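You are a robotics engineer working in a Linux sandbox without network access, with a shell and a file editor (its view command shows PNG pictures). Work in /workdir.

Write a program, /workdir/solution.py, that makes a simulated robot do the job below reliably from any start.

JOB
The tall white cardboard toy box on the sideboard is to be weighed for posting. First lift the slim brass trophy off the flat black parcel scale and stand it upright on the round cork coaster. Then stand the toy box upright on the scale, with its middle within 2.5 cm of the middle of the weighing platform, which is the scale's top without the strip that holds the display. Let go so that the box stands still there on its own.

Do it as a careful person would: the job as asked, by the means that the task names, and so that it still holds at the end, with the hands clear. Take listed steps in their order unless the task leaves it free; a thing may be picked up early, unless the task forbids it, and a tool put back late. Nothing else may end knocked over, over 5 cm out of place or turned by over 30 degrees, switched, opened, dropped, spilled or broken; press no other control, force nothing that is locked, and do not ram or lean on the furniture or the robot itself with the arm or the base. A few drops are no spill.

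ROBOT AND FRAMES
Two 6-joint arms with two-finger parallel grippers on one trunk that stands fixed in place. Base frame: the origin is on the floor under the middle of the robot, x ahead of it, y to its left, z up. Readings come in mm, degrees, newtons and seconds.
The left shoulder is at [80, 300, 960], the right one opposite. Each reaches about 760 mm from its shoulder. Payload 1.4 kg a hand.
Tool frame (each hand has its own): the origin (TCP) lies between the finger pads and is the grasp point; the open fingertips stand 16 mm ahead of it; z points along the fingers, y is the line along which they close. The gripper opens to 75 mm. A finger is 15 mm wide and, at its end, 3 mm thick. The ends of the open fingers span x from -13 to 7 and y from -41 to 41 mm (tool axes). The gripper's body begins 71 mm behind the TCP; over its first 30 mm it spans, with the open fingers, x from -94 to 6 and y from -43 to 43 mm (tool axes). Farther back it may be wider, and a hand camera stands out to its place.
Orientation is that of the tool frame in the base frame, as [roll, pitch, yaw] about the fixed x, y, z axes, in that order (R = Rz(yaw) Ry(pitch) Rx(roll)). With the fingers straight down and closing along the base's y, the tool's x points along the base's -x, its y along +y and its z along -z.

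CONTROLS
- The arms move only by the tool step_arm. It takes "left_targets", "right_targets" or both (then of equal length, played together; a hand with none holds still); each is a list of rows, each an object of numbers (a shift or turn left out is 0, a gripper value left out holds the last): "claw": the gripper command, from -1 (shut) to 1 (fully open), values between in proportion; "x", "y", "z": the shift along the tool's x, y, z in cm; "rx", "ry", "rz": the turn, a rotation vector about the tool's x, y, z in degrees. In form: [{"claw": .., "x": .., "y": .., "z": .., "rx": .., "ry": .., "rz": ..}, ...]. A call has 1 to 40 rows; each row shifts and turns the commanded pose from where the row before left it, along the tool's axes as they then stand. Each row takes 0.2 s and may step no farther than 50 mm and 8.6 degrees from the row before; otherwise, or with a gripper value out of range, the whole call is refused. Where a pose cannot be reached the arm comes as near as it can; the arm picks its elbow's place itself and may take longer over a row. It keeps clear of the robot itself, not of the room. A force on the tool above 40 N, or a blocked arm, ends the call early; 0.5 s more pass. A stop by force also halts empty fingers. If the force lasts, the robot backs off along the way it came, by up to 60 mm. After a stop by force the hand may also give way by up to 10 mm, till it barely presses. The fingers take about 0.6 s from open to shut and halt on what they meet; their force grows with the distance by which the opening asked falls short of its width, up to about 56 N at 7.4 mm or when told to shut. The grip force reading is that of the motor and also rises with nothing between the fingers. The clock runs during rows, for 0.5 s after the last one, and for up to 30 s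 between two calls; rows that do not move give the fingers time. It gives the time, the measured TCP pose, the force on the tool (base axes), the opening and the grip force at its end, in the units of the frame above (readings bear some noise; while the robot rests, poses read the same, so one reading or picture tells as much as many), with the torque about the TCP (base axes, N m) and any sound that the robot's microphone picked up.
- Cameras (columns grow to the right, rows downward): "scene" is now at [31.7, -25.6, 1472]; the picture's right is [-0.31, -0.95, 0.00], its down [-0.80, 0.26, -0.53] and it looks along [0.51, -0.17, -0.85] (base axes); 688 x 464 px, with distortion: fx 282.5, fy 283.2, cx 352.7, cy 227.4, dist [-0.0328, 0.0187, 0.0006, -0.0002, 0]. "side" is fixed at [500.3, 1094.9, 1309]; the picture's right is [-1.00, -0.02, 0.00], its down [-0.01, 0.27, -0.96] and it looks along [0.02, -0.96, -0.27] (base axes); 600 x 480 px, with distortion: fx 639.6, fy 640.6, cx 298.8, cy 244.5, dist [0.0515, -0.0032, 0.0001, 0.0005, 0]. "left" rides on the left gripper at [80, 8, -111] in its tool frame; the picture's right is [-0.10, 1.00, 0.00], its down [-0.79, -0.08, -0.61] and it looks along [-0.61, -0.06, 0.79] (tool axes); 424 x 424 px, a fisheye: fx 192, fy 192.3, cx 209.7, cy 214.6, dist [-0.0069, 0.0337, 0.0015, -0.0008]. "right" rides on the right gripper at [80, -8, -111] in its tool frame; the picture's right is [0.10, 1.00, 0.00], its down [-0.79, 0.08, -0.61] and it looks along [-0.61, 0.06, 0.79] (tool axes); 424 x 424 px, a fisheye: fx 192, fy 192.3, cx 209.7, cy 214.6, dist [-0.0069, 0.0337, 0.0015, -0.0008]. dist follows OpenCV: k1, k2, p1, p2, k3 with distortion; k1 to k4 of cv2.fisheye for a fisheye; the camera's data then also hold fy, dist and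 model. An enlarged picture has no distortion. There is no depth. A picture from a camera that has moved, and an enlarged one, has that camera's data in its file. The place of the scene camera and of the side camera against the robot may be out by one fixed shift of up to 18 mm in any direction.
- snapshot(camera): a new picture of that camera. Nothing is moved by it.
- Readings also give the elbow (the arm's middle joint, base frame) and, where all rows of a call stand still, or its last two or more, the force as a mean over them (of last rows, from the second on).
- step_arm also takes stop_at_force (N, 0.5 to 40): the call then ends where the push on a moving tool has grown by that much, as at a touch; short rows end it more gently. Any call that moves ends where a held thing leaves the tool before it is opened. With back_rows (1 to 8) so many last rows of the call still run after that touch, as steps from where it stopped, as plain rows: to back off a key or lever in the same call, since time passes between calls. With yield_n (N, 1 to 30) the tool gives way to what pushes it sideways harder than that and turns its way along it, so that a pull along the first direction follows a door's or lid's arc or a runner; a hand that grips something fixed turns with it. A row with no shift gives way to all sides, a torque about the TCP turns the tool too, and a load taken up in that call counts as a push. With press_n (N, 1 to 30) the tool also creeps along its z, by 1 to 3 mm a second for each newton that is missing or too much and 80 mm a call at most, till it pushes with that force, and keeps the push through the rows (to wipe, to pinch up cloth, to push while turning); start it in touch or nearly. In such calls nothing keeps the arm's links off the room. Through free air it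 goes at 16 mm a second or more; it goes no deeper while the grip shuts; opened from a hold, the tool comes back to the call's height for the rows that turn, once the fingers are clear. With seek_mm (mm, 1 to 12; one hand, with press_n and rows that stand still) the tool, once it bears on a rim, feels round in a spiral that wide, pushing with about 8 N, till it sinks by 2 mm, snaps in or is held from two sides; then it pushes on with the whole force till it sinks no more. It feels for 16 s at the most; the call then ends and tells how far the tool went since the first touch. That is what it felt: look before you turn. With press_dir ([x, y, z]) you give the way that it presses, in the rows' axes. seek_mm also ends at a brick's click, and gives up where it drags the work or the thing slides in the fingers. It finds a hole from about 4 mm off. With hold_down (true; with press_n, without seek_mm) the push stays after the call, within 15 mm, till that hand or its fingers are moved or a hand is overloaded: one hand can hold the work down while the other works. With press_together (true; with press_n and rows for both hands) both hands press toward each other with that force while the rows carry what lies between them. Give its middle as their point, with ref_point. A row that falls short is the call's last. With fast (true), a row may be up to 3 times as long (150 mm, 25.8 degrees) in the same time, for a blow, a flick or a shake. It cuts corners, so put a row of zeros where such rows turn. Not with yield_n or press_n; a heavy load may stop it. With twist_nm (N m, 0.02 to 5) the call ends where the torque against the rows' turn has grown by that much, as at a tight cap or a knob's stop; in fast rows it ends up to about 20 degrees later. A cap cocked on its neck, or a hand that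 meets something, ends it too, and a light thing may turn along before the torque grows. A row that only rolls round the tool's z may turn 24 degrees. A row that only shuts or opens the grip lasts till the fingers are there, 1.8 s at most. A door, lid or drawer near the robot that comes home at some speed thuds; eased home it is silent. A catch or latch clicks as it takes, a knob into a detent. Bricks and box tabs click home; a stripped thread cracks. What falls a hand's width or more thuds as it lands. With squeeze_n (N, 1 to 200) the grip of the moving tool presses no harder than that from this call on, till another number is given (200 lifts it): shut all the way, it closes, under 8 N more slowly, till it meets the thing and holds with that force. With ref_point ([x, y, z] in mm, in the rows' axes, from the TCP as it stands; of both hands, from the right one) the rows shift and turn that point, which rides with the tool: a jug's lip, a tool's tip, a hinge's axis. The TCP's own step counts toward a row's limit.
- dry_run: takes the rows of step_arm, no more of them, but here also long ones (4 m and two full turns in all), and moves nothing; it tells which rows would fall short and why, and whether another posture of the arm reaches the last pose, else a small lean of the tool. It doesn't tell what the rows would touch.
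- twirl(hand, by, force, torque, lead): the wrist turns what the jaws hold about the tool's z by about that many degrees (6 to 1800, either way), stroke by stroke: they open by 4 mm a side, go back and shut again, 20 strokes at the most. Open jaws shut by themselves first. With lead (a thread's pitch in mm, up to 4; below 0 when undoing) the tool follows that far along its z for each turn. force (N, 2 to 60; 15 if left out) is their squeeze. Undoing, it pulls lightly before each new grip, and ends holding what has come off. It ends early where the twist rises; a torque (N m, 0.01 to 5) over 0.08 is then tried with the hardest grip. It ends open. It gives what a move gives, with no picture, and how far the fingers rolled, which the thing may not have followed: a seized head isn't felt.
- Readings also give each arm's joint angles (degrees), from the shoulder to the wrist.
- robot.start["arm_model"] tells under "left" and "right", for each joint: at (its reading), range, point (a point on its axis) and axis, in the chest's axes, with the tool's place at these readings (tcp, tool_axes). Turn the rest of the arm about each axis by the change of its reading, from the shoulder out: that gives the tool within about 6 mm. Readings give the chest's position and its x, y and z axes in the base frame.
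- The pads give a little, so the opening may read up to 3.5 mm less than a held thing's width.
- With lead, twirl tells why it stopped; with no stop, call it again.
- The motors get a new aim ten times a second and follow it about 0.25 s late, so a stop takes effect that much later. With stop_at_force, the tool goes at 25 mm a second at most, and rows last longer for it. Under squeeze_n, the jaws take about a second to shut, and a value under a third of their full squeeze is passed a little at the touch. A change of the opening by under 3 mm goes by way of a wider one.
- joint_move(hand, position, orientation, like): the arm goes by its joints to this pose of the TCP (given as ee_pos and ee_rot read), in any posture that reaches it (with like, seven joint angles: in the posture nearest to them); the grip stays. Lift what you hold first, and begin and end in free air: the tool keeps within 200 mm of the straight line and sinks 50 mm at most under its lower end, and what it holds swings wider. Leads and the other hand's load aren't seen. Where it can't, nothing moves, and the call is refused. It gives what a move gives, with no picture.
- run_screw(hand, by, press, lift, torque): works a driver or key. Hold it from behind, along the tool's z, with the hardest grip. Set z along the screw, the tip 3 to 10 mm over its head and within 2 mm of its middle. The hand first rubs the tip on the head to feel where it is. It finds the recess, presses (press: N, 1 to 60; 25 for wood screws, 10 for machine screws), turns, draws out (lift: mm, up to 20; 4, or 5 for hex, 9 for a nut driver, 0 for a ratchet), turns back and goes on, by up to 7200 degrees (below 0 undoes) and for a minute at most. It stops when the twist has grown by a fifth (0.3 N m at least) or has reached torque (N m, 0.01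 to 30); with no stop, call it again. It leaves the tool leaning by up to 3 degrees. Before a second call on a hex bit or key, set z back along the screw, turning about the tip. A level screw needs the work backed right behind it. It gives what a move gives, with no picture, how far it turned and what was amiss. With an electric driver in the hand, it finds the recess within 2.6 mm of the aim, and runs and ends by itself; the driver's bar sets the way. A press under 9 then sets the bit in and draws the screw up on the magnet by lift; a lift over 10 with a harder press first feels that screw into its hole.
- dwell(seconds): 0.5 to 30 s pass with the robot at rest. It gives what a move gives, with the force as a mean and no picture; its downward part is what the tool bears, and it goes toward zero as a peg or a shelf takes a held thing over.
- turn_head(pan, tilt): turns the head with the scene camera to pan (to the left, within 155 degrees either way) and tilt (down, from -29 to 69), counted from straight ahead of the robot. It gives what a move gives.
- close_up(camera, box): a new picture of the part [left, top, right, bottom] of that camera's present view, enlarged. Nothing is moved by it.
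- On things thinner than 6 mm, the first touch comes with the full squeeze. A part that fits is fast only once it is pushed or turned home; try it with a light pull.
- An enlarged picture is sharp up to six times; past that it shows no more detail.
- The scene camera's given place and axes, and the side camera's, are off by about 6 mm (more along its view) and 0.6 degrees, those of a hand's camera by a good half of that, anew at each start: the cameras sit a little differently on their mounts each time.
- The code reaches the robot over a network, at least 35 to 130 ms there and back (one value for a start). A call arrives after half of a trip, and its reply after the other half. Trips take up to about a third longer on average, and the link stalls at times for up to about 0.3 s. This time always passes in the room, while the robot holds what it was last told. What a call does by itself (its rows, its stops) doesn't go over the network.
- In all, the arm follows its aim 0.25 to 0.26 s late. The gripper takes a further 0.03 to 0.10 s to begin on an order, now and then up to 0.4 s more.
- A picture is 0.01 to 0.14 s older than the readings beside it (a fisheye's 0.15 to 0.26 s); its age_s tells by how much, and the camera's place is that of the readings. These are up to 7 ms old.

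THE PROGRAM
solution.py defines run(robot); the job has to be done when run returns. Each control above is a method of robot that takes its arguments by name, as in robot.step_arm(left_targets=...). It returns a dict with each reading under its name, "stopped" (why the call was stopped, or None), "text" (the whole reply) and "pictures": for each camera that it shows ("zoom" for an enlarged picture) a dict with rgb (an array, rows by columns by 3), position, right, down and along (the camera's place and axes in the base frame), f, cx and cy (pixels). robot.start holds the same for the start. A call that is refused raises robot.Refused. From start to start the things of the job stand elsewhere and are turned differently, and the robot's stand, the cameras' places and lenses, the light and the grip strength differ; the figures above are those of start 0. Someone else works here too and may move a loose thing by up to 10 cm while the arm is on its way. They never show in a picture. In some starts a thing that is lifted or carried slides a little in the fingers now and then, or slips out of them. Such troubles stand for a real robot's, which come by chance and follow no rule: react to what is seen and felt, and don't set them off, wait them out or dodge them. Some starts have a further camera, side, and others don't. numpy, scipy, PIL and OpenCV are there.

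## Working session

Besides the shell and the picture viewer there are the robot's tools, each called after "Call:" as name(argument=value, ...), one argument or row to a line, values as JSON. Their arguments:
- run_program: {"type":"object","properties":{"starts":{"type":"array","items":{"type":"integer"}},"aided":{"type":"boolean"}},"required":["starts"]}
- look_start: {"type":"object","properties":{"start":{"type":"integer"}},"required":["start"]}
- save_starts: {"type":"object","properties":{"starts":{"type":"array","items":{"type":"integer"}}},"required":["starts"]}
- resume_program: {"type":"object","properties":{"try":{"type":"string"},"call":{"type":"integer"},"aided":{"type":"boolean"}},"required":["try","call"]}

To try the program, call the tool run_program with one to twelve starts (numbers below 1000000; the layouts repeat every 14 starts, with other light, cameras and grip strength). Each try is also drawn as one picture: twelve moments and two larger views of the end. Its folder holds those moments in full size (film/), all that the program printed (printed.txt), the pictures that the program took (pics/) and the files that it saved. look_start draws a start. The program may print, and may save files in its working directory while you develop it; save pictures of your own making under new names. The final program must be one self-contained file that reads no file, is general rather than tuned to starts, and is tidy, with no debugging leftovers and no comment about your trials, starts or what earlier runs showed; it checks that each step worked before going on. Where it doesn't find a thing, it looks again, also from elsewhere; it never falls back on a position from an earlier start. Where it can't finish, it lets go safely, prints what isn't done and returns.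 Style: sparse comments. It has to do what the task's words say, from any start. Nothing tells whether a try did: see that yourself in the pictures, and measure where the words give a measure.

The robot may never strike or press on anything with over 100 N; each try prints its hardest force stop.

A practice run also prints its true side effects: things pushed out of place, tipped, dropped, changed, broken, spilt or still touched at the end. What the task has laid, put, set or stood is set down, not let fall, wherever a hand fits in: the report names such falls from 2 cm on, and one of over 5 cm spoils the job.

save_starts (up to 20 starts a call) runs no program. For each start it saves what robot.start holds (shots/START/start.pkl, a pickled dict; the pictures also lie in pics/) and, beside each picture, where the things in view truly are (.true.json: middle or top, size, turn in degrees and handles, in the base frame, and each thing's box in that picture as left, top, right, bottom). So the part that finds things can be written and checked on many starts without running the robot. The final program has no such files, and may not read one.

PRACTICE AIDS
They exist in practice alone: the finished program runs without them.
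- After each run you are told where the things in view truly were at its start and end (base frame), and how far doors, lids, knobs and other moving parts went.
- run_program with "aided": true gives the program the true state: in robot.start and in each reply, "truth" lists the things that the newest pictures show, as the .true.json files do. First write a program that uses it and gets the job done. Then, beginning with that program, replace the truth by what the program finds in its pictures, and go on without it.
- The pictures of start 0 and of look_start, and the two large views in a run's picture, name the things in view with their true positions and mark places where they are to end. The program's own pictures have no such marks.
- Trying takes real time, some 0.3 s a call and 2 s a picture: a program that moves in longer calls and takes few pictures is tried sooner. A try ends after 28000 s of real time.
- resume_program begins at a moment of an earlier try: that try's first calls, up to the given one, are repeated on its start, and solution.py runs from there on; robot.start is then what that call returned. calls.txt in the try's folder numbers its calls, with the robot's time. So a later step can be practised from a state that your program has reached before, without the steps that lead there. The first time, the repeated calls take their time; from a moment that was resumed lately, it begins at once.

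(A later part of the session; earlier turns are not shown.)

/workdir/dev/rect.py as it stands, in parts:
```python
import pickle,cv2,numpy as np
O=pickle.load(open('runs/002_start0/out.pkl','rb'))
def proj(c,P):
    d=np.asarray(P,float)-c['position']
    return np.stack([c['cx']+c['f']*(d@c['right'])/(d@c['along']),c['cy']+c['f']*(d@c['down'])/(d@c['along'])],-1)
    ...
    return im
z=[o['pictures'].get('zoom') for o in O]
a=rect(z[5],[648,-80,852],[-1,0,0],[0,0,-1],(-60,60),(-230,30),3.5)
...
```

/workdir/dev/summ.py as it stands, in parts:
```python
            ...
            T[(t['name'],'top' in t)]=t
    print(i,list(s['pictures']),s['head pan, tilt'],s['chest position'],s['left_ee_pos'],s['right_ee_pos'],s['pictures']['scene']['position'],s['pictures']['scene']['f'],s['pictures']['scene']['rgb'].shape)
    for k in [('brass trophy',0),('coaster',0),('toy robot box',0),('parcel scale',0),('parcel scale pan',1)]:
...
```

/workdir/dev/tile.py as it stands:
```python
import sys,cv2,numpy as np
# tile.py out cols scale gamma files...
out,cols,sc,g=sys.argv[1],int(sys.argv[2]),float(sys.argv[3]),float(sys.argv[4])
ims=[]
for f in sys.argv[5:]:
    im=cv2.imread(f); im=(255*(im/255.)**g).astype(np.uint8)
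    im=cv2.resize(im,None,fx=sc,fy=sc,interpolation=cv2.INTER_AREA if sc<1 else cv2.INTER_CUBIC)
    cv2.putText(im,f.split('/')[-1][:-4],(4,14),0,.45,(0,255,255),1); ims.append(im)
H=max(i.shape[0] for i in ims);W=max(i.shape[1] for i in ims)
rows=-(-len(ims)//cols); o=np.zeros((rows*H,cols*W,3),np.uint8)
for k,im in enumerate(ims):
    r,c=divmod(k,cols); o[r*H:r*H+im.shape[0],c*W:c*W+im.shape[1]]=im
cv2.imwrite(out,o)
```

View /workdir/dev/t.png

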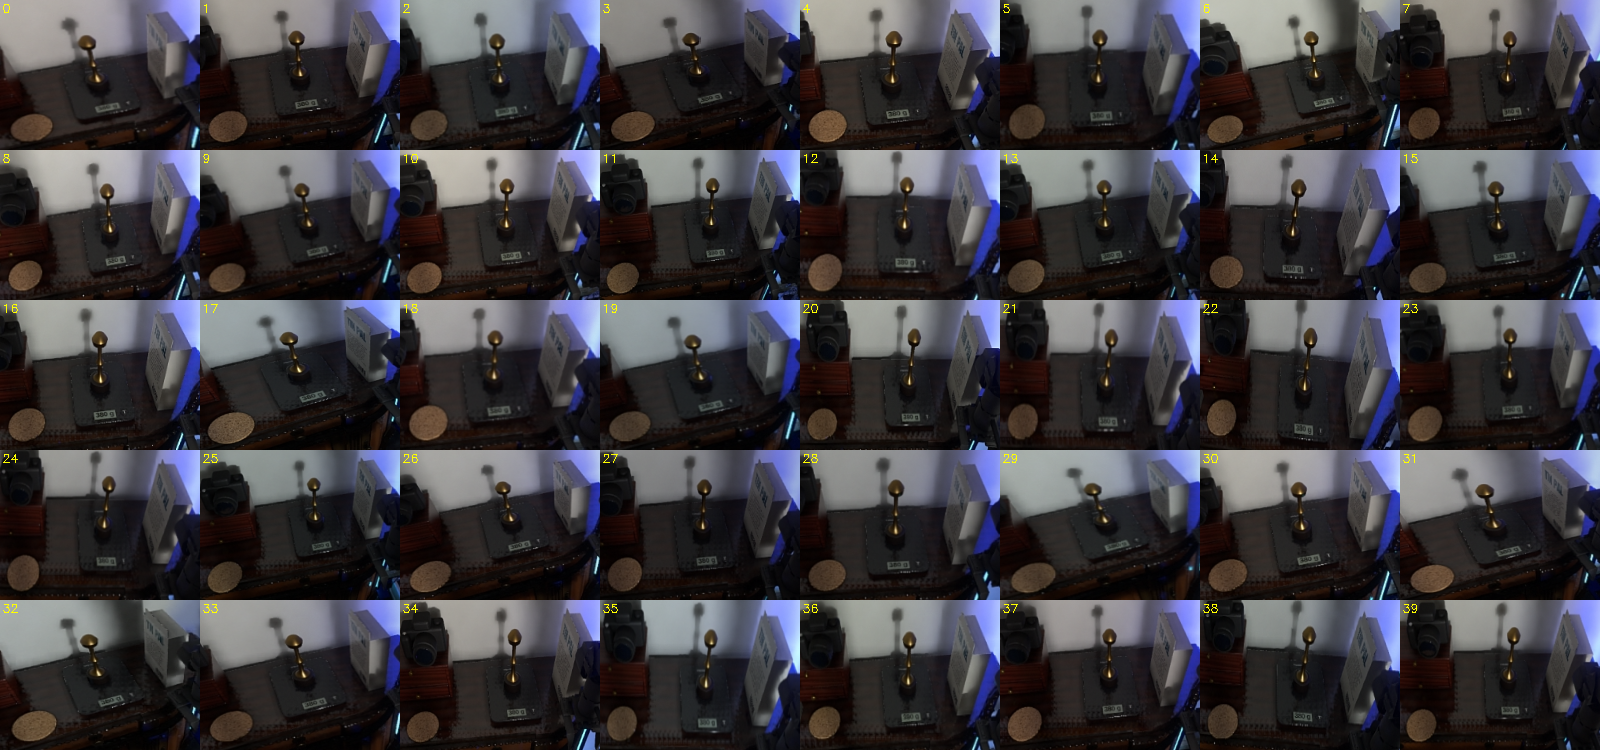

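```bash
cd /workdir; mkdir -p dev/src; cat > dev/src/a_vision.py <<'E'
"""Stand the trophy on the coaster, then the toy box on the parcel scale.

Things are found by fitting their outlines to pictures. The head camera tells where they stand
relative to each other, the hand camera where a thing is relative to the fingers.
Units are mm and degrees. A pose is a 4x4 matrix; a thing's origin is the middle of its foot.
"""
import itertools

import cv2
import numpy as np
from scipy.spatial.transform import Rotation

UP = np.array([0.0, 0.0, 1.0])


# ---------------------------------------------------------------- geometry

def unit(v):
    return v / np.maximum(np.linalg.norm(v, axis=-1, keepdims=True), 1e-9)


def turn(rotvec):
    return Rotation.from_rotvec(rotvec, degrees=True).as_matrix()


def rotvec(matrix):
    return Rotation.from_matrix(matrix).as_rotvec(degrees=True)


def pose(position, rotation=np.eye(3)):
    m = np.eye(4)
    m[:3, :3], m[:3, 3] = rotation, position
    return m


def apply(m, points):
    return points @ m[:3, :3].T + m[:3, 3]


def nudge(m, delta, pivot=(0.0, 0.0, 0.0)):
    """Shift a pose by delta[:3] and turn it by delta[3:] (base axes) about a point of its own."""
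    rotation = turn(delta[3:]) @ m[:3, :3]
    return pose(apply(m, np.asarray(pivot)) + delta[:3] - rotation @ pivot, rotation)


def difference(a, b):
    return np.r_[a[:3, 3] - b[:3, 3], rotvec(a[:3, :3] @ b[:3, :3].T)]


def heading(v):
    return np.degrees(np.arctan2(v[1], v[0]))


def angle(a, b):
    return np.degrees(np.arccos(np.clip(unit(a) @ unit(b), -1, 1)))


def swing(a, b):
    """The shortest turn that takes direction a to direction b."""
    return turn(unit(np.cross(a, b)) * angle(a, b))


def span(half, step):
    count = int(half // step)
    return np.arange(-count, count + 1) * float(step)


def grid(*axes):
    return np.stack(np.meshgrid(*axes, indexing='ij'), -1).reshape(-1, len(axes))


# ---------------------------------------------------------------- shapes

def line(a, b, step=6.0):
    a, b = np.array(a, float), np.array(b, float)
    count = max(int(np.linalg.norm(b - a) / step), 1)
    t = (np.arange(count)[:, None] + 0.5) / count
    return np.c_[a + t * (b - a), np.tile(unit(b - a), (count, 1))]


def arc(centre, radius, start=0.0, end=360.0, step=6.0):
    count = max(int(np.radians(end - start) * radius / step), 1)
    a = np.radians(start + (end - start) * (np.arange(count) + 0.5) / count)
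    c, s = np.cos(a), np.sin(a)
    return np.c_[centre + radius * np.c_[c, s, 0 * a], -s, c, 0 * a]


def loop(corners, step=6.0):
    return np.vstack([line(a, b, step) for a, b in zip(corners, corners[1:] + corners[:1])])


class Shape:
    """edges(eye) gives rows of point and tangent; inner and outer are probes for the colour cue."""
    round = False

    def outline(self, eye):
        edges = self.edges(eye)
        rays = unit(eye - edges[:, :3])
        steps = np.r_[2:30:1.5, 30:220:5]
        hidden = self.solid(edges[:, None, :3] + steps[:, None] * rays[:, None]).any(1)
        return edges[~hidden]

    def solid(self, points):
        return np.zeros(points.shape[:-1], bool)


class Coaster(Shape):
    name, cue, round = 'coaster', 'warm', True
    radius, height = 50.0, 6.0
    middle = np.array([0.0, 0.0, height])
    seat = middle
    inner = np.vstack([arc(middle, 20, step=15), arc(middle, 40, step=15)])[:, :3]
    outer = arc(middle, 63, step=15)[:, :3]

    def edges(self, eye):
        facing = heading(eye)
        return np.vstack([arc(self.middle, self.radius, facing + 90, facing + 270, 4),
                          arc(np.zeros(3), self.radius, facing - 80, facing + 80, 4)])


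class Scale(Shape):
    """The display strip lies toward -x; seat is the middle of the platform without it."""
    name, cue = 'scale', 'light'
    height = 18.0
    middle = np.array([0.0, 0.0, height])
    seat = np.array([18.0, 0.0, height])
    inner = grid([-92.0, -76.0], [-26.0, -13.0, 0.0, 13.0, 26.0], [height])
    outer = np.vstack([grid([-104.0, -62.0], [-36.0, -18.0, 0.0, 18.0, 36.0], [height]),
                       grid([-92.0, -76.0], [-39.0, 39.0], [height])])

    def edges(self, eye):
        x, y, r, z = 109.0, 84.0, 20.0, self.height
        parts = [loop([(-96, -30, z), (-72, -30, z), (-72, 30, z), (-96, 30, z)], 3)]
        for s in (1, -1):
            parts += [line((s * x, r - y, z), (s * x, y - r, z)), line((r - x, s * y, z), (x - r, s * y, z))]
        for k, (sx, sy) in enumerate([(1, 1), (-1, 1), (-1, -1), (1, -1)]):
            parts.append(arc(np.array([sx * (x - r), sy * (y - r), z]), r, 90 * k, 90 * k + 90))
        return np.vstack(parts)


class Trophy(Shape):
    name, cue, round = 'trophy', 'warm', True
    height = 194.0
    middle = np.array([0.0, 0.0, 110.0])
    levels = np.array([0, 30, 30.1, 49, 80, 95, 109, 148, 157, 173, 189, 194])
    radii = np.array([30, 30, 21, 6.5, 6, 12, 5, 5, 16, 21, 12, 0])
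    inner = np.vstack([grid([0.0], [0.0], np.arange(40.0, 190, 10)), grid([0.0], [-11.0, 11.0], [36.0, 166.0, 178.0])])
    outer = np.vstack([grid([0.0], [-20.0, 20.0], np.arange(80.0, 135, 10)), grid([0.0], [-31.0, 31.0], [160.0, 175.0, 190.0])])

    def solid(self, points):
        radius = np.interp(points[..., 2], self.levels, self.radii, left=0, right=0)
        return np.hypot(points[..., 0], points[..., 1]) < radius - 0.3

    def edges(self, eye):
        facing, distance = np.arctan2(eye[1], eye[0]), np.hypot(eye[0], eye[1])
        parts, limits = [], []
        for z0, z1, r0, r1 in zip(self.levels, self.levels[1:], self.radii, self.radii[1:]):
            cosine = (r0 + (r1 - r0) / (z1 - z0) * (eye[2] - z0)) / distance
            limits.append(np.arccos(np.clip(cosine, -1, 1)))
            if abs(cosine) < 1:
                for a in (facing + limits[-1], facing - limits[-1]):
                    c, s = np.cos(a), np.sin(a)
                    parts.append(line((r0 * c, r0 * s, z0), (r1 * c, r1 * s, z1), 4))
        for z, r, below, above in zip(self.levels, self.radii, [0.0] + limits, limits):
            if r > 10:
                low, high = np.degrees(sorted([below, above]))
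                low = 0.0 if z < 31 else low
                if high - low > 5:
                    middle = np.degrees(facing)
                    parts += [arc(z * UP, r, middle + low, middle + high, 4), arc(z * UP, r, middle - high, middle - low, 4)]
        return np.vstack(parts)


class Box(Shape):
    """The long side runs along x; the hang tab stands on the +y face."""
    name, cue = 'toy box', 'light'
    length, width, height, tab = 142.0, 52.0, 220.0, 26.0
    middle = np.array([0.0, 0.0, height / 2])
    inner = grid([-55.0, 0.0, 55.0], [-15.0, 15.0], [15.0, 40.0])
    outer = np.vstack([grid([-85.0, 85.0], [-30.0, 0.0, 30.0], [0.0]), grid([-60.0, -20.0, 20.0, 60.0], [-42.0, 42.0], [0.0])])

    def solid(self, points):
        half = np.array([self.length, self.width, self.height]) / 2
        return (np.abs(points - self.middle) < half - 0.05).all(-1)

    def edges(self, eye):
        x, y, z = self.length / 2, self.width / 2, self.height
        corners = [(x, y), (-x, y), (-x, -y), (x, -y)]
        parts = [loop([c + (level,) for c in corners], 5) for level in (0, z)]
        parts += [line(c + (0,), c + (z,), 7) for c in corners]
        tab = [(10 - x, y, z), (10 - x, y, z + self.tab), (x - 10, y, z + self.tab), (x - 10, y, z)]
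        return np.vstack(parts + [line(a, b, 7) for a, b in zip(tab, tab[1:])])


COASTER, SCALE, TROPHY, BOX = Coaster(), Scale(), Trophy(), Box()


# ---------------------------------------------------------------- pictures

def sample(image, uv):
    flat = uv.reshape(-1, 2).astype(np.float32)
    padded = np.pad(flat, ((0, -len(flat) % 512), (0, 0))).reshape(-1, 512, 2)
    values = cv2.remap(image, padded, None, cv2.INTER_LINEAR)
    return values.reshape(-1, *image.shape[2:])[:len(flat)].reshape(uv.shape[:-1] + image.shape[2:])


def blur(image, sigma):
    return cv2.GaussianBlur(image, (0, 0), sigma)


class View:
    """One picture with its camera. hides(eye, rays) tells which rays end on the robot."""

    def __init__(self, picture, hides=None):
        self.eye = np.array(picture['position'], float)
        self.axes = Rotation.from_matrix([picture['right'], picture['down'], picture['along']]).as_matrix()
        self.focal = np.array([picture['f'], picture.get('fy', picture['f'])])
        self.centre = np.array([picture['cx'], picture['cy']])
        self.fisheye = picture.get('model') == 'fisheye'
        self.dist = np.r_[picture.get('dist', []), np.zeros(5)][:5]
        self.rgb = np.asarray(picture['rgb'], np.float32)[..., :3]
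        self.size = np.array(self.rgb.shape[1::-1])
        self.log = np.log(blur(self.rgb, 0.7) + 14)
        self.free = self.free_pixels(hides)
        self.maps = {}

    def project(self, points):
        d = (points - self.eye) @ self.axes.T
        k = self.dist
        if self.fisheye:
            r = np.maximum(np.hypot(d[..., 0], d[..., 1]), 1e-6)
            t = np.minimum(np.arctan2(r, d[..., 2]), 1.6)
            q = t * t
            xy = d[..., :2] * (t * (1 + q * (k[0] + q * (k[1] + q * (k[2] + q * k[3])))) / r)[..., None]
        else:
            xy = d[..., :2] / np.maximum(d[..., 2:], 1.0)
            q = np.minimum((xy ** 2).sum(-1, keepdims=True), 3.0)
            xy = xy * (1 + q * (k[0] + q * (k[1] + q * k[4]))) + 2 * xy * (xy @ k[[3, 2]])[..., None] + q * k[[3, 2]]
        return self.centre + self.focal * xy

    def rays(self, uv):
        camera = np.array([[self.focal[0], 0, self.centre[0]], [0, self.focal[1], self.centre[1]], [0, 0, 1]])
        uv = np.asarray(uv, float).reshape(-1, 1, 2)
        xy = cv2.fisheye.undistortPoints(uv, camera, self.dist[:4]) if self.fisheye else cv2.undistortPoints(uv, camera, self.dist)
        return unit(np.c_[xy[:, 0], np.ones(len(xy))]) @ self.axes

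    def free_pixels(self, hides, cell=6):
        columns, rows = -(-self.size // cell)
        uv = grid(np.arange(rows), np.arange(columns))[:, ::-1] * cell + (cell - 1) / 2
        free = np.ones(len(uv), bool)
        if self.fisheye:
            free &= np.linalg.norm(uv - self.centre, axis=1) < 1.17 * self.focal[0]
        if hides:
            free[free] = ~hides(self.eye, self.rays(uv[free]))
        free = cv2.resize(free.reshape(rows, columns).astype(np.float32), None, fx=cell, fy=cell)
        free = free[:self.size[1], :self.size[0]].copy()
        free[:3], free[-3:], free[:, :3], free[:, -3:] = 0, 0, 0, 0
        return free

    def pixels_per_mm(self, point):
        return self.focal[0] / np.linalg.norm(point - self.eye)

    def normals(self, points, tangents):
        uv = self.project(points)
        along = unit(self.project(points + 0.5 * tangents) - uv)
        return uv, np.stack([-along[..., 1], along[..., 0]], -1)

    def edge_map(self, sigma):
        """Edge directions as doubled angles, weak and strong edges counting nearly alike."""
        if 'edges' not in self.maps:
            sharp = self.log - blur(self.log, 3.0)
            gx, gy = (cv2.Sobel(sharp, cv2.CV_32F, *d, scale=1 / 8) for d in ((1, 0), (0, 1)))
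            xx, yy, xy = (gx * gx).mean(2), (gy * gy).mean(2), (gx * gy).mean(2)
            self.maps['edges'] = np.dstack([xx - yy, 2 * xy]) * (self.free / (xx + yy + 0.012 ** 2))[..., None]
        return blur(self.maps['edges'], sigma)

    def cue_map(self, cue):
        if cue not in self.maps:
            r, g, b = cv2.split(blur(self.rgb, 1.0))
            if cue == 'warm':
                amount = np.clip(((r - b) / (r + b + 12) - 0.08) / 0.12, 0, 1)
                self.maps[cue] = amount * np.clip((g - b) / np.maximum(r - b, 1) / 0.12 - 1.5, 0, 1)
            else:
                self.maps[cue] = np.log(np.minimum(r, g) + 14)
        return self.maps[cue]

    def contrast(self, shape, rotation, positions):
        """How much more of the shape's cue lies inside it than around it, for each position."""
        means = []
        for probes in (shape.inner, shape.outer):
            uv = self.project(positions[:, None] + probes @ rotation.T)
            free = sample(self.free, uv)
            means.append((sample(self.cue_map(shape.cue), uv) * free).sum(1) / np.maximum(free.sum(1), 1e-3))
            means.append(free.sum(1))
        return np.clip(means[0] - means[2], -0.8, 0.8) * (np.minimum(means[1], means[3]) > 1.5)


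# ---------------------------------------------------------------- finding things

def face(shape, m, eye):
    """A round thing's pose, turned about its axis so that its x points at the eye."""
    if not shape.round:
        return m
    return m @ pose(np.zeros(3), turn(heading(apply(np.linalg.inv(m), eye)) * UP))


def search(view, shape, guesses, shifts, step, count=4):
    """The best few distinct poses among all guesses moved by all shifts."""
    scale = view.pixels_per_mm(apply(guesses[0], shape.middle))
    edge_map = view.edge_map(max(0.45 * step * scale, 1.0))
    gain = max(0.45 * step * scale, 1.0)
    tiles = np.unique(np.round(shifts / 160), axis=0, return_inverse=True)[1].ravel()
    found = []
    for guess, tile in itertools.product(guesses, range(tiles.max() + 1)):
        positions = guess[:3, 3] + shifts[tiles == tile]
        m = face(shape, pose(positions.mean(0), guess[:3, :3]), view.eye)
        rotation = m[:3, :3]
        edges = shape.outline(apply(np.linalg.inv(m), view.eye))[::2]
        points = edges[:, :3] @ rotation.T
        n = view.normals(points + m[:3, 3], edges[:, 3:] @ rotation.T)[1]
        doubled = np.c_[n[:, 0] ** 2 - n[:, 1] ** 2, 2 * n[:, 0] * n[:, 1]]
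        score = gain * (sample(edge_map, view.project(positions[:, None] + points)) * doubled).sum(2).mean(1)
        score += 0.5 * view.contrast(shape, rotation, positions)
        found += [(score[k], pose(positions[k], rotation)) for k in np.argsort(-score)[:12]]
    best = []
    for _, m in sorted(found, key=lambda f: -f[0]):
        gaps = [difference(m, other) for other in best]
        if all(np.linalg.norm(g[:3]) > 2.5 * step or (not shape.round and abs(g[5]) > 25) for g in gaps):
            best.append(m)
            if len(best) == count:
                break
    return best


def match_edges(view, uv, normals, reach):
    """The offset along each normal of the likeliest picture edge, and how clear that edge is."""
    offsets = np.arange(-reach - 3, reach + 4.0)
    along = normals[:, ::-1] * [1, -1]
    places = uv[:, None, None] + offsets[:, None, None] * normals[:, None, None] + span(2, 1)[:, None] * along[:, None, None]
    profile = sample(view.log, places).mean(2)
    slope = (profile[:, 2:] - profile[:, :-2]) / 2
    slope = slope[:, 1:-1] - 0.6 * np.median(slope, axis=1, keepdims=True)
    strength = np.sqrt((slope ** 2).mean(2))
    left, middle, right = strength[:, :-2], strength[:, 1:-1], strength[:, 2:]
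    peak = (middle >= left) & (middle >= right)
    offsets = offsets[3:-3]
    merit = peak * np.sqrt(middle) * np.exp(-0.5 * (offsets / reach) ** 2)
    rows, k = np.arange(len(uv)), merit.argmax(1)
    a, b, c = left[rows, k], middle[rows, k], right[rows, k]
    fine = np.clip(0.5 * (c - a) / np.maximum(2 * b - a - c, 1e-6), -0.5, 0.5)
    return offsets[k] + fine, peak[rows, k] * b * b / (b * b + 0.01 ** 2)


class Sighting:
    """A fitted pose. support is the share of the unhidden outline that lies on picture edges."""

    def __init__(self, m, support, seen, contrast):
        self.pose, self.support, self.seen, self.contrast = m, support, seen, contrast


def refine(view, shape, start, sigma, reach, prior=None):
    """Fit the outline to the picture's edges; sigma (shift, turn) bounds the change from the prior."""
    prior = start if prior is None else prior
    sigma = np.maximum(np.asarray(sigma, float), 1e-3)
    centre = pose(shape.middle)
    delta = difference(start @ centre, prior @ centre)
    reach = max(reach * view.pixels_per_mm(apply(start, shape.middle)), 3)
    for radius in np.round(np.r_[np.geomspace(reach, 2, 7), 2]):
        m = nudge(prior, delta, shape.middle)
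        edges = shape.outline(apply(np.linalg.inv(m), view.eye))
        uv, normals = view.normals(apply(m, edges[:, :3]), edges[:, 3:] @ m[:3, :3].T)
        free = sample(view.free, uv) > 0.9
        if free.sum() < 12:
            return Sighting(m, 0.0, 0.0, 0.0)
        points, uv, normals = edges[free, :3], uv[free], normals[free]
        offsets, clear = match_edges(view, uv, normals, radius)
        moved = [view.project(apply(nudge(prior, delta + 0.1 * e, shape.middle), points)) for e in np.eye(6)]
        jacobian = np.stack([((other - uv) * normals).sum(1) / 0.1 for other in moved], 1)
        change, errors = np.zeros(6), offsets
        for softness in (0.8, 0.5, 0.35):
            weighted = jacobian.T * clear / (1 + (errors / (softness * radius)) ** 2) ** 2 * 0.2
            change = np.linalg.solve(weighted @ jacobian + np.diag(sigma ** -2), weighted @ offsets - delta / sigma ** 2)
            errors = offsets - jacobian @ change
        delta = delta + change
    m = nudge(prior, delta, shape.middle)
    contrast = view.contrast(shape, face(shape, m, view.eye)[:3, :3], m[None, :3, 3])[0]
    return Sighting(m, np.mean(clear * np.exp(-0.5 * errors ** 2)), free.mean(), contrast)
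E
cat > dev/src/b_body.py <<'E'


# ---------------------------------------------------------------- the robot's own body

def hand_solid(q, width, margin):
    """Which points (tool frame) lie in the fingers, the gripper's body or the wrist."""
    x, y, z = q[..., 0], np.abs(q[..., 1]), q[..., 2]
    back = 16 - z
    finger = ((back > -margin) & (back < 87) & (x < 7 + margin) & (x > -13 - 0.9 * back - margin)
              & (y > width / 2 - margin) & (y < width / 2 + 3 + 0.4 * back + margin))
    body = (z < margin - 69) & (z > -105 - margin) & (x > -94 - margin) & (x < 8 + margin) & (y < 70 + margin)
    wrist = (z < -100) & (z > -270) & (x > -120 - margin) & (x < margin - 10) & (y < 38 + margin)
    return finger | body | wrist


def near_link(eye, rays, a, b, radius):
    """Which rays pass within radius of the link from a to b."""
    points = np.linspace(a, b, 12) - eye
    depth = rays @ points.T
    return ((depth > 0) & ((points ** 2).sum(1) - depth ** 2 < radius ** 2)).any(1)
E
cat > dev/util.py <<'E'
import sys,pickle,json,glob,cv2,numpy as np,time
def load(parts='ab'):
    ns={}
    src=''.join(open(f).read() for f in sorted(glob.glob('/workdir/dev/src/*.py')) if f.split('/')[-1][0] in parts)
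    exec(compile(src,'sol','exec'),ns); return ns
NAMES={'trophy':'brass trophy','toy box':'toy robot box','scale':'parcel scale','coaster':'coaster'}
def true_pose(S,truth,shape):
    for t in truth:
        if t['name']==NAMES[shape.name] and 'centre' in t:
            yaw=t['yaw']+(90 if shape.name=='scale' else 0)
            c=np.array(t['centre'])-[0,0,t['size'][2]/2]
            if shape.name=='toy box': c[2]-=.6
            return S['pose'](c,S['turn']([0,0,yaw]))
def draw(S,view,items,k=2,g=.6):
    im=cv2.resize((255*(view.rgb[:,:,::-1]/255)**g*(.6+.4*view.free[...,None])).astype(np.uint8),None,fx=k,fy=k,interpolation=cv2.INTER_CUBIC)
    for shape,m,col in items:
        e=shape.outline(S['apply'](np.linalg.inv(m),view.eye))
        for u,v in view.project(S['apply'](m,e[:,:3])):
            cv2.circle(im,(int((u+.5)*k*16-8),int((v+.5)*k*16-8)),14,col,-1,cv2.LINE_AA,4)
    return im
def tile(ims,cols,out):
    H=max(i.shape[0] for i in ims);W=max(i.shape[1] for i in ims)
    o=np.zeros((-(-len(ims)//cols)*H,cols*W,3),np.uint8)
    for k,im in enumerate(ims):
        r,c=divmod(k,cols); o[r*H:r*H+im.shape[0],c*W:c*W+im.shape[1]]=im
    cv2.imwrite(out,o)
np.set_printoptions(precision=1,suppress=True,linewidth=200)
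E
cat > dev/t1.py <<'E'
from util import *
S=load(); globals().update({k:v for k,v in S.items() if k[0]!='_'})
O=pickle.load(open('runs/002_start0/out.pkl','rb'))
ims=[]
for k,shape in ((1,TROPHY),(2,SCALE),(3,BOX),(4,COASTER)):
    v=View(O[k]['pictures']['zoom']); tp=true_pose(S,O[0]['truth'],shape)
    t=time.time()
    c=search(v,shape,[tp],grid(span(30,4),span(30,4),[0]),4)
    s=refine(v,shape,c[0],[30,30,30,.5,.5,5],5)
    print(shape.name,difference(s.pose,tp),'%.2f %.2f %.2f'%(s.support,s.seen,s.contrast),time.time()-t)
    ims.append(draw(S,v,[(shape,s.pose,(0,255,0))],2)[100:850,300:1050])
tile(ims,2,'dev/t.png')
L=pickle.load(open('runs/003_start0/log.pkl','rb'))
ims=[]
for o in L:
    shape=BOX if o['tag'][0]=='b' and o['tag']!='back' else TROPHY
    r=o['r']; H=pose(r['right_ee_pos'],Rotation.from_euler('xyz',r['right_ee_rot'],degrees=True).as_matrix())
    def hides(eye,rays):
        Hi=np.linalg.inv(H)
        return hand_solid(apply(Hi,eye)+np.arange(60,170,4.)[:,None]*(rays@H[:3,:3])[:,None],r['right_width'],2).any(1)
    v=View(o['hand']['pictures']['right'],hides); tp=true_pose(S,o['sz']['truth'],shape)
    t=time.time()
    c=search(v,shape,[nudge(tp,np.r_[0,0,0,a*H[:3,2]],shape.middle) for a in span(6,3)],grid(span(30,10),span(35,5),span(40,5)),5)
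    ss=[refine(v,shape,m,[30,30,30,4,4,4],6,tp) for m in c]
    s=max(ss,key=lambda s:s.support*s.seen)
    # true hand = tp * inv(s.pose) * H
    Ht=tp@np.linalg.inv(s.pose)@H
    print(o['tag'],difference(Ht,H),'%.2f %.2f %.2f'%(s.support,s.seen,s.contrast),[round(float(x.support),2) for x in ss],round(time.time()-t,1))
    if o['tag'] in('pre','pre2','lift','bpre','bpre2','blift'): ims.append(draw(S,v,[(shape,s.pose,(0,255,0))],2)[:700,180:680])
tile(ims,3,'dev/t2.png')
E
PYTHONPATH=dev python3 dev/t1.py
```

```text
Traceback (most recent call last):
  File "/workdir/dev/t1.py", line 1, in <module>
    from util import *
  File "/workdir/dev/util.py", line 1, in <module>
    import sys,pickle,json,glob,cv2,numpy as np,time
ModuleNotFoundError: No module named 'cv2'
```

View /workdir/dev/t.png

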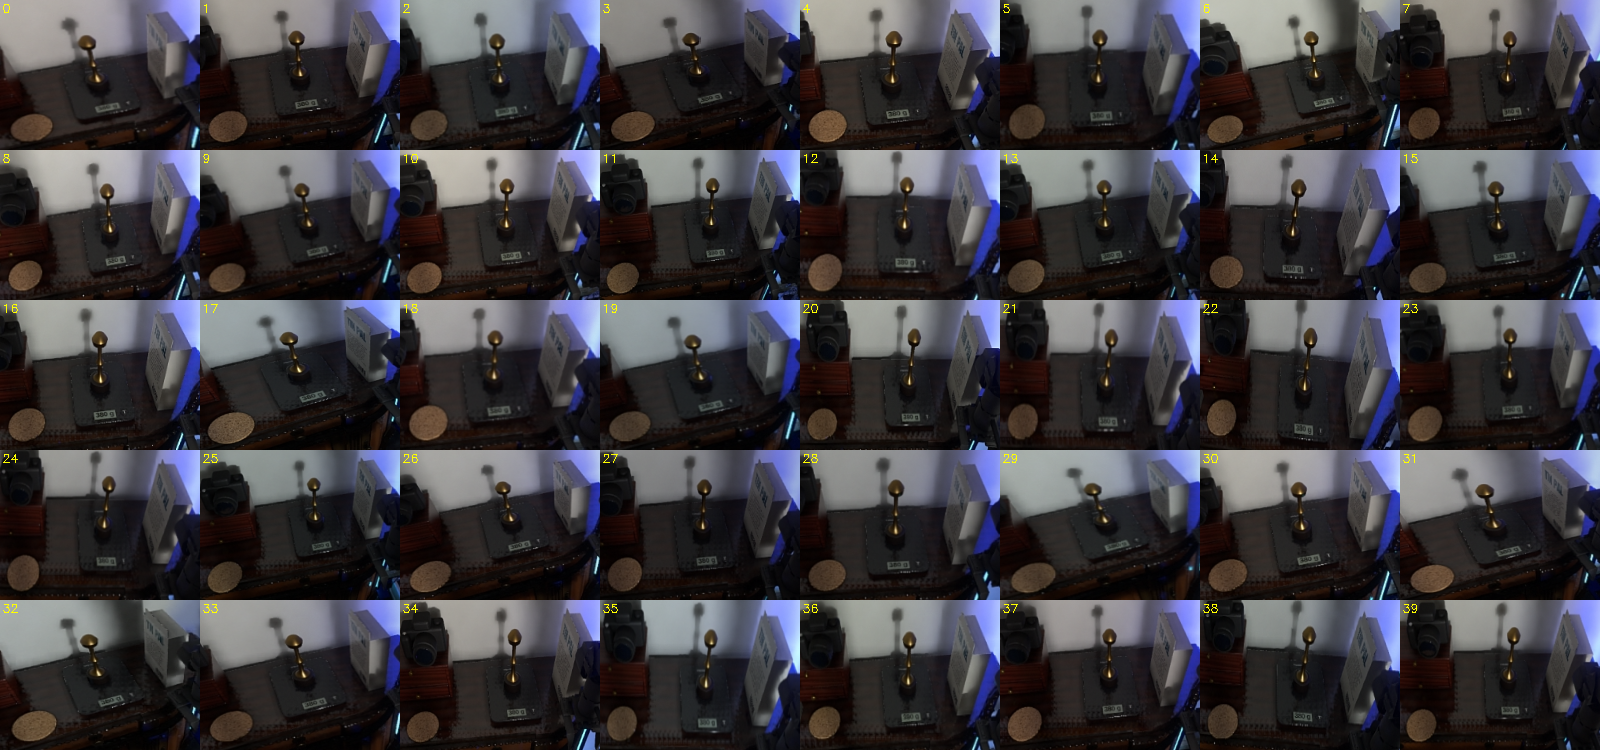

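View /workdir/dev/t2.png

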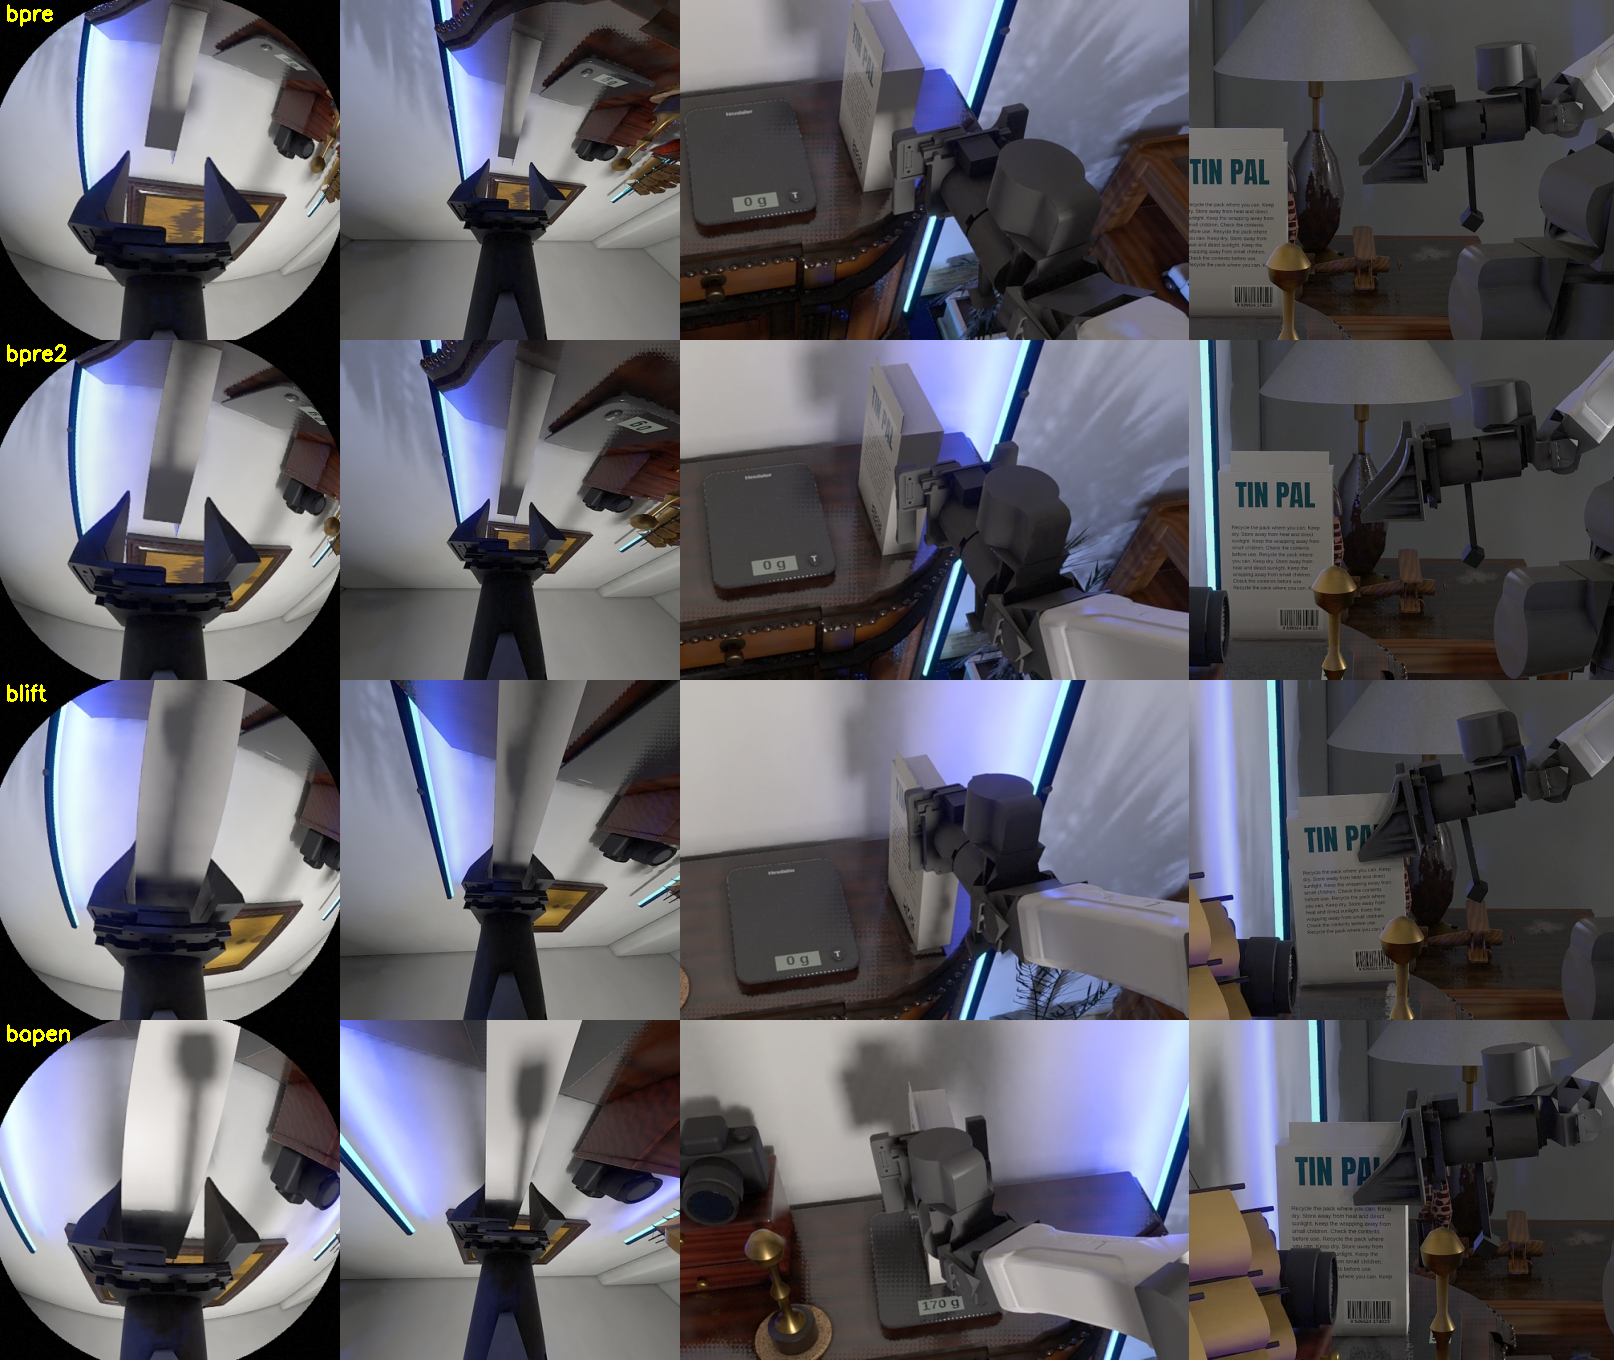

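```bash
cd /workdir; mv dev/tile.py dev/tilefiles.py; python3 dev/t1.py
```

```text
trophy [  0.5   8.5  -5.3  -0.   -0.1 -95.7] 0.74 1.00 0.80 0.13248085975646973
scale [-4.9  9.4 -0.5  0.1 -0.6  0.4] 0.71 1.00 0.76 0.056798458099365234
toy box [-1.7  8.6 -3.  -0.2 -0.  -0.2] 0.89 1.00 0.49 0.06476569175720215
coaster [ 2.2  9.9 -9.3 -0.   0.2 82.7] 0.96 1.00 0.80 0.049265384674072266
pre [-7.5  3.9 15.7 -3.7 -3.   0. ] 0.74 1.00 0.80 [0.74, 0.74, 0.74, 0.74] 0.2
pre2 [-7.4  1.2 12.6 -3.6 -3.7  0. ] 0.73 1.00 0.80 [0.73, 0.73, 0.49, 0.46] 0.2
at [-7.2 -3.7 11.3 -3.2 -4.9  0. ] 0.73 0.95 0.80 [0.73, 0.73, 0.64, 0.47] 0.3
shut [-6.5 -4.4 11.9 -2.7 -4.6 -0. ] 0.73 0.87 0.80 [0.73, 0.73, 0.73, 0.57] 0.2
lift [-7.8 -4.   9.9 -2.3 -5.8  0. ] 0.74 0.89 0.80 [0.74, 0.74, 0.45, 0.74] 0.2
over [-5.1 -3.6  8.3  0.7 -6.8  0. ] 0.68 0.89 0.80 [0.68, 0.57, 0.68, 0.42] 0.3
down [-7.3 -3.8 10.2  0.6 -7.6  0. ] 0.70 0.81 0.73 [0.7, 0.58, 0.52, 0.43] 0.3
open [-4.2 -1.9  9.3 -1.6 -5.8 -0. ] 0.69 0.92 0.80 [0.69, 0.54, 0.47, 0.5] 0.3
back [-7.9  6.4 12.1 -3.2 -4.7 -0. ] 0.72 1.00 0.80 [0.72, 0.72, 0.72, 0.72] 0.3
bpre [-11.5   0.2  13.7  -4.9  -2.7   1.9] 0.92 1.00 0.25 [0.92, 0.89, 0.58, 0.85] 0.2
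bpre2 [-12.9   0.2  12.2  -4.9  -3.4   0.7] 0.90 0.94 0.09 [0.9, 0.61, 0.75, 0.65] 0.2
bat [-12.2  -3.6  -1.3  -4.8  -3.1   0.2] 0.89 0.39 -0.10 [0.88, 0.89, 0.88, 0.3] 0.2
bshut [-18.1  -4.3  -1.1  -4.4  -2.5   0.2] 0.95 0.31 -0.17 [0.33, 0.95, 0.36, 0.37] 0.2
blift [  6.7  35.9 -43.1   1.4   4.4  -1.4] 0.43 0.47 0.23 [0.3, 0.24, 0.43, 0.29] 0.1
bover [-17.1  -7.9  -1.2  -1.1  -3.1   0.2] 0.92 0.32 -0.22 [0.92, 0.92, 0.92, 0.92] 0.2
bdown [-18.5  -9.   -1.1  -1.5  -2.5   0.2] 0.93 0.31 -0.19 [0.93, 0.93, 0.93, 0.93] 0.1
bopen [-17.   -4.7  -2.2  -4.6  -2.7   0.2] 0.96 0.39 -0.19 [0.85, 0.96, 0.96, 0.5] 0.1
bback [-26.3   0.4  23.2  -4.1  -2.    0.3] 0.82 1.00 0.80 [0.63, 0.82, 0.63, 0.81] 0.2
```

```bash
cd /workdir; python3 -c "
import cv2
a=cv2.imread('dev/t.png');cv2.imwrite('dev/t.png',cv2.resize(a,None,fx=.7,fy=.7,interpolation=cv2.INTER_AREA))
a=cv2.imread('dev/t2.png');cv2.imwrite('dev/t2.png',cv2.resize(a,None,fx=.8,fy=.8,interpolation=cv2.INTER_AREA))"
```

```text
(no output)
```

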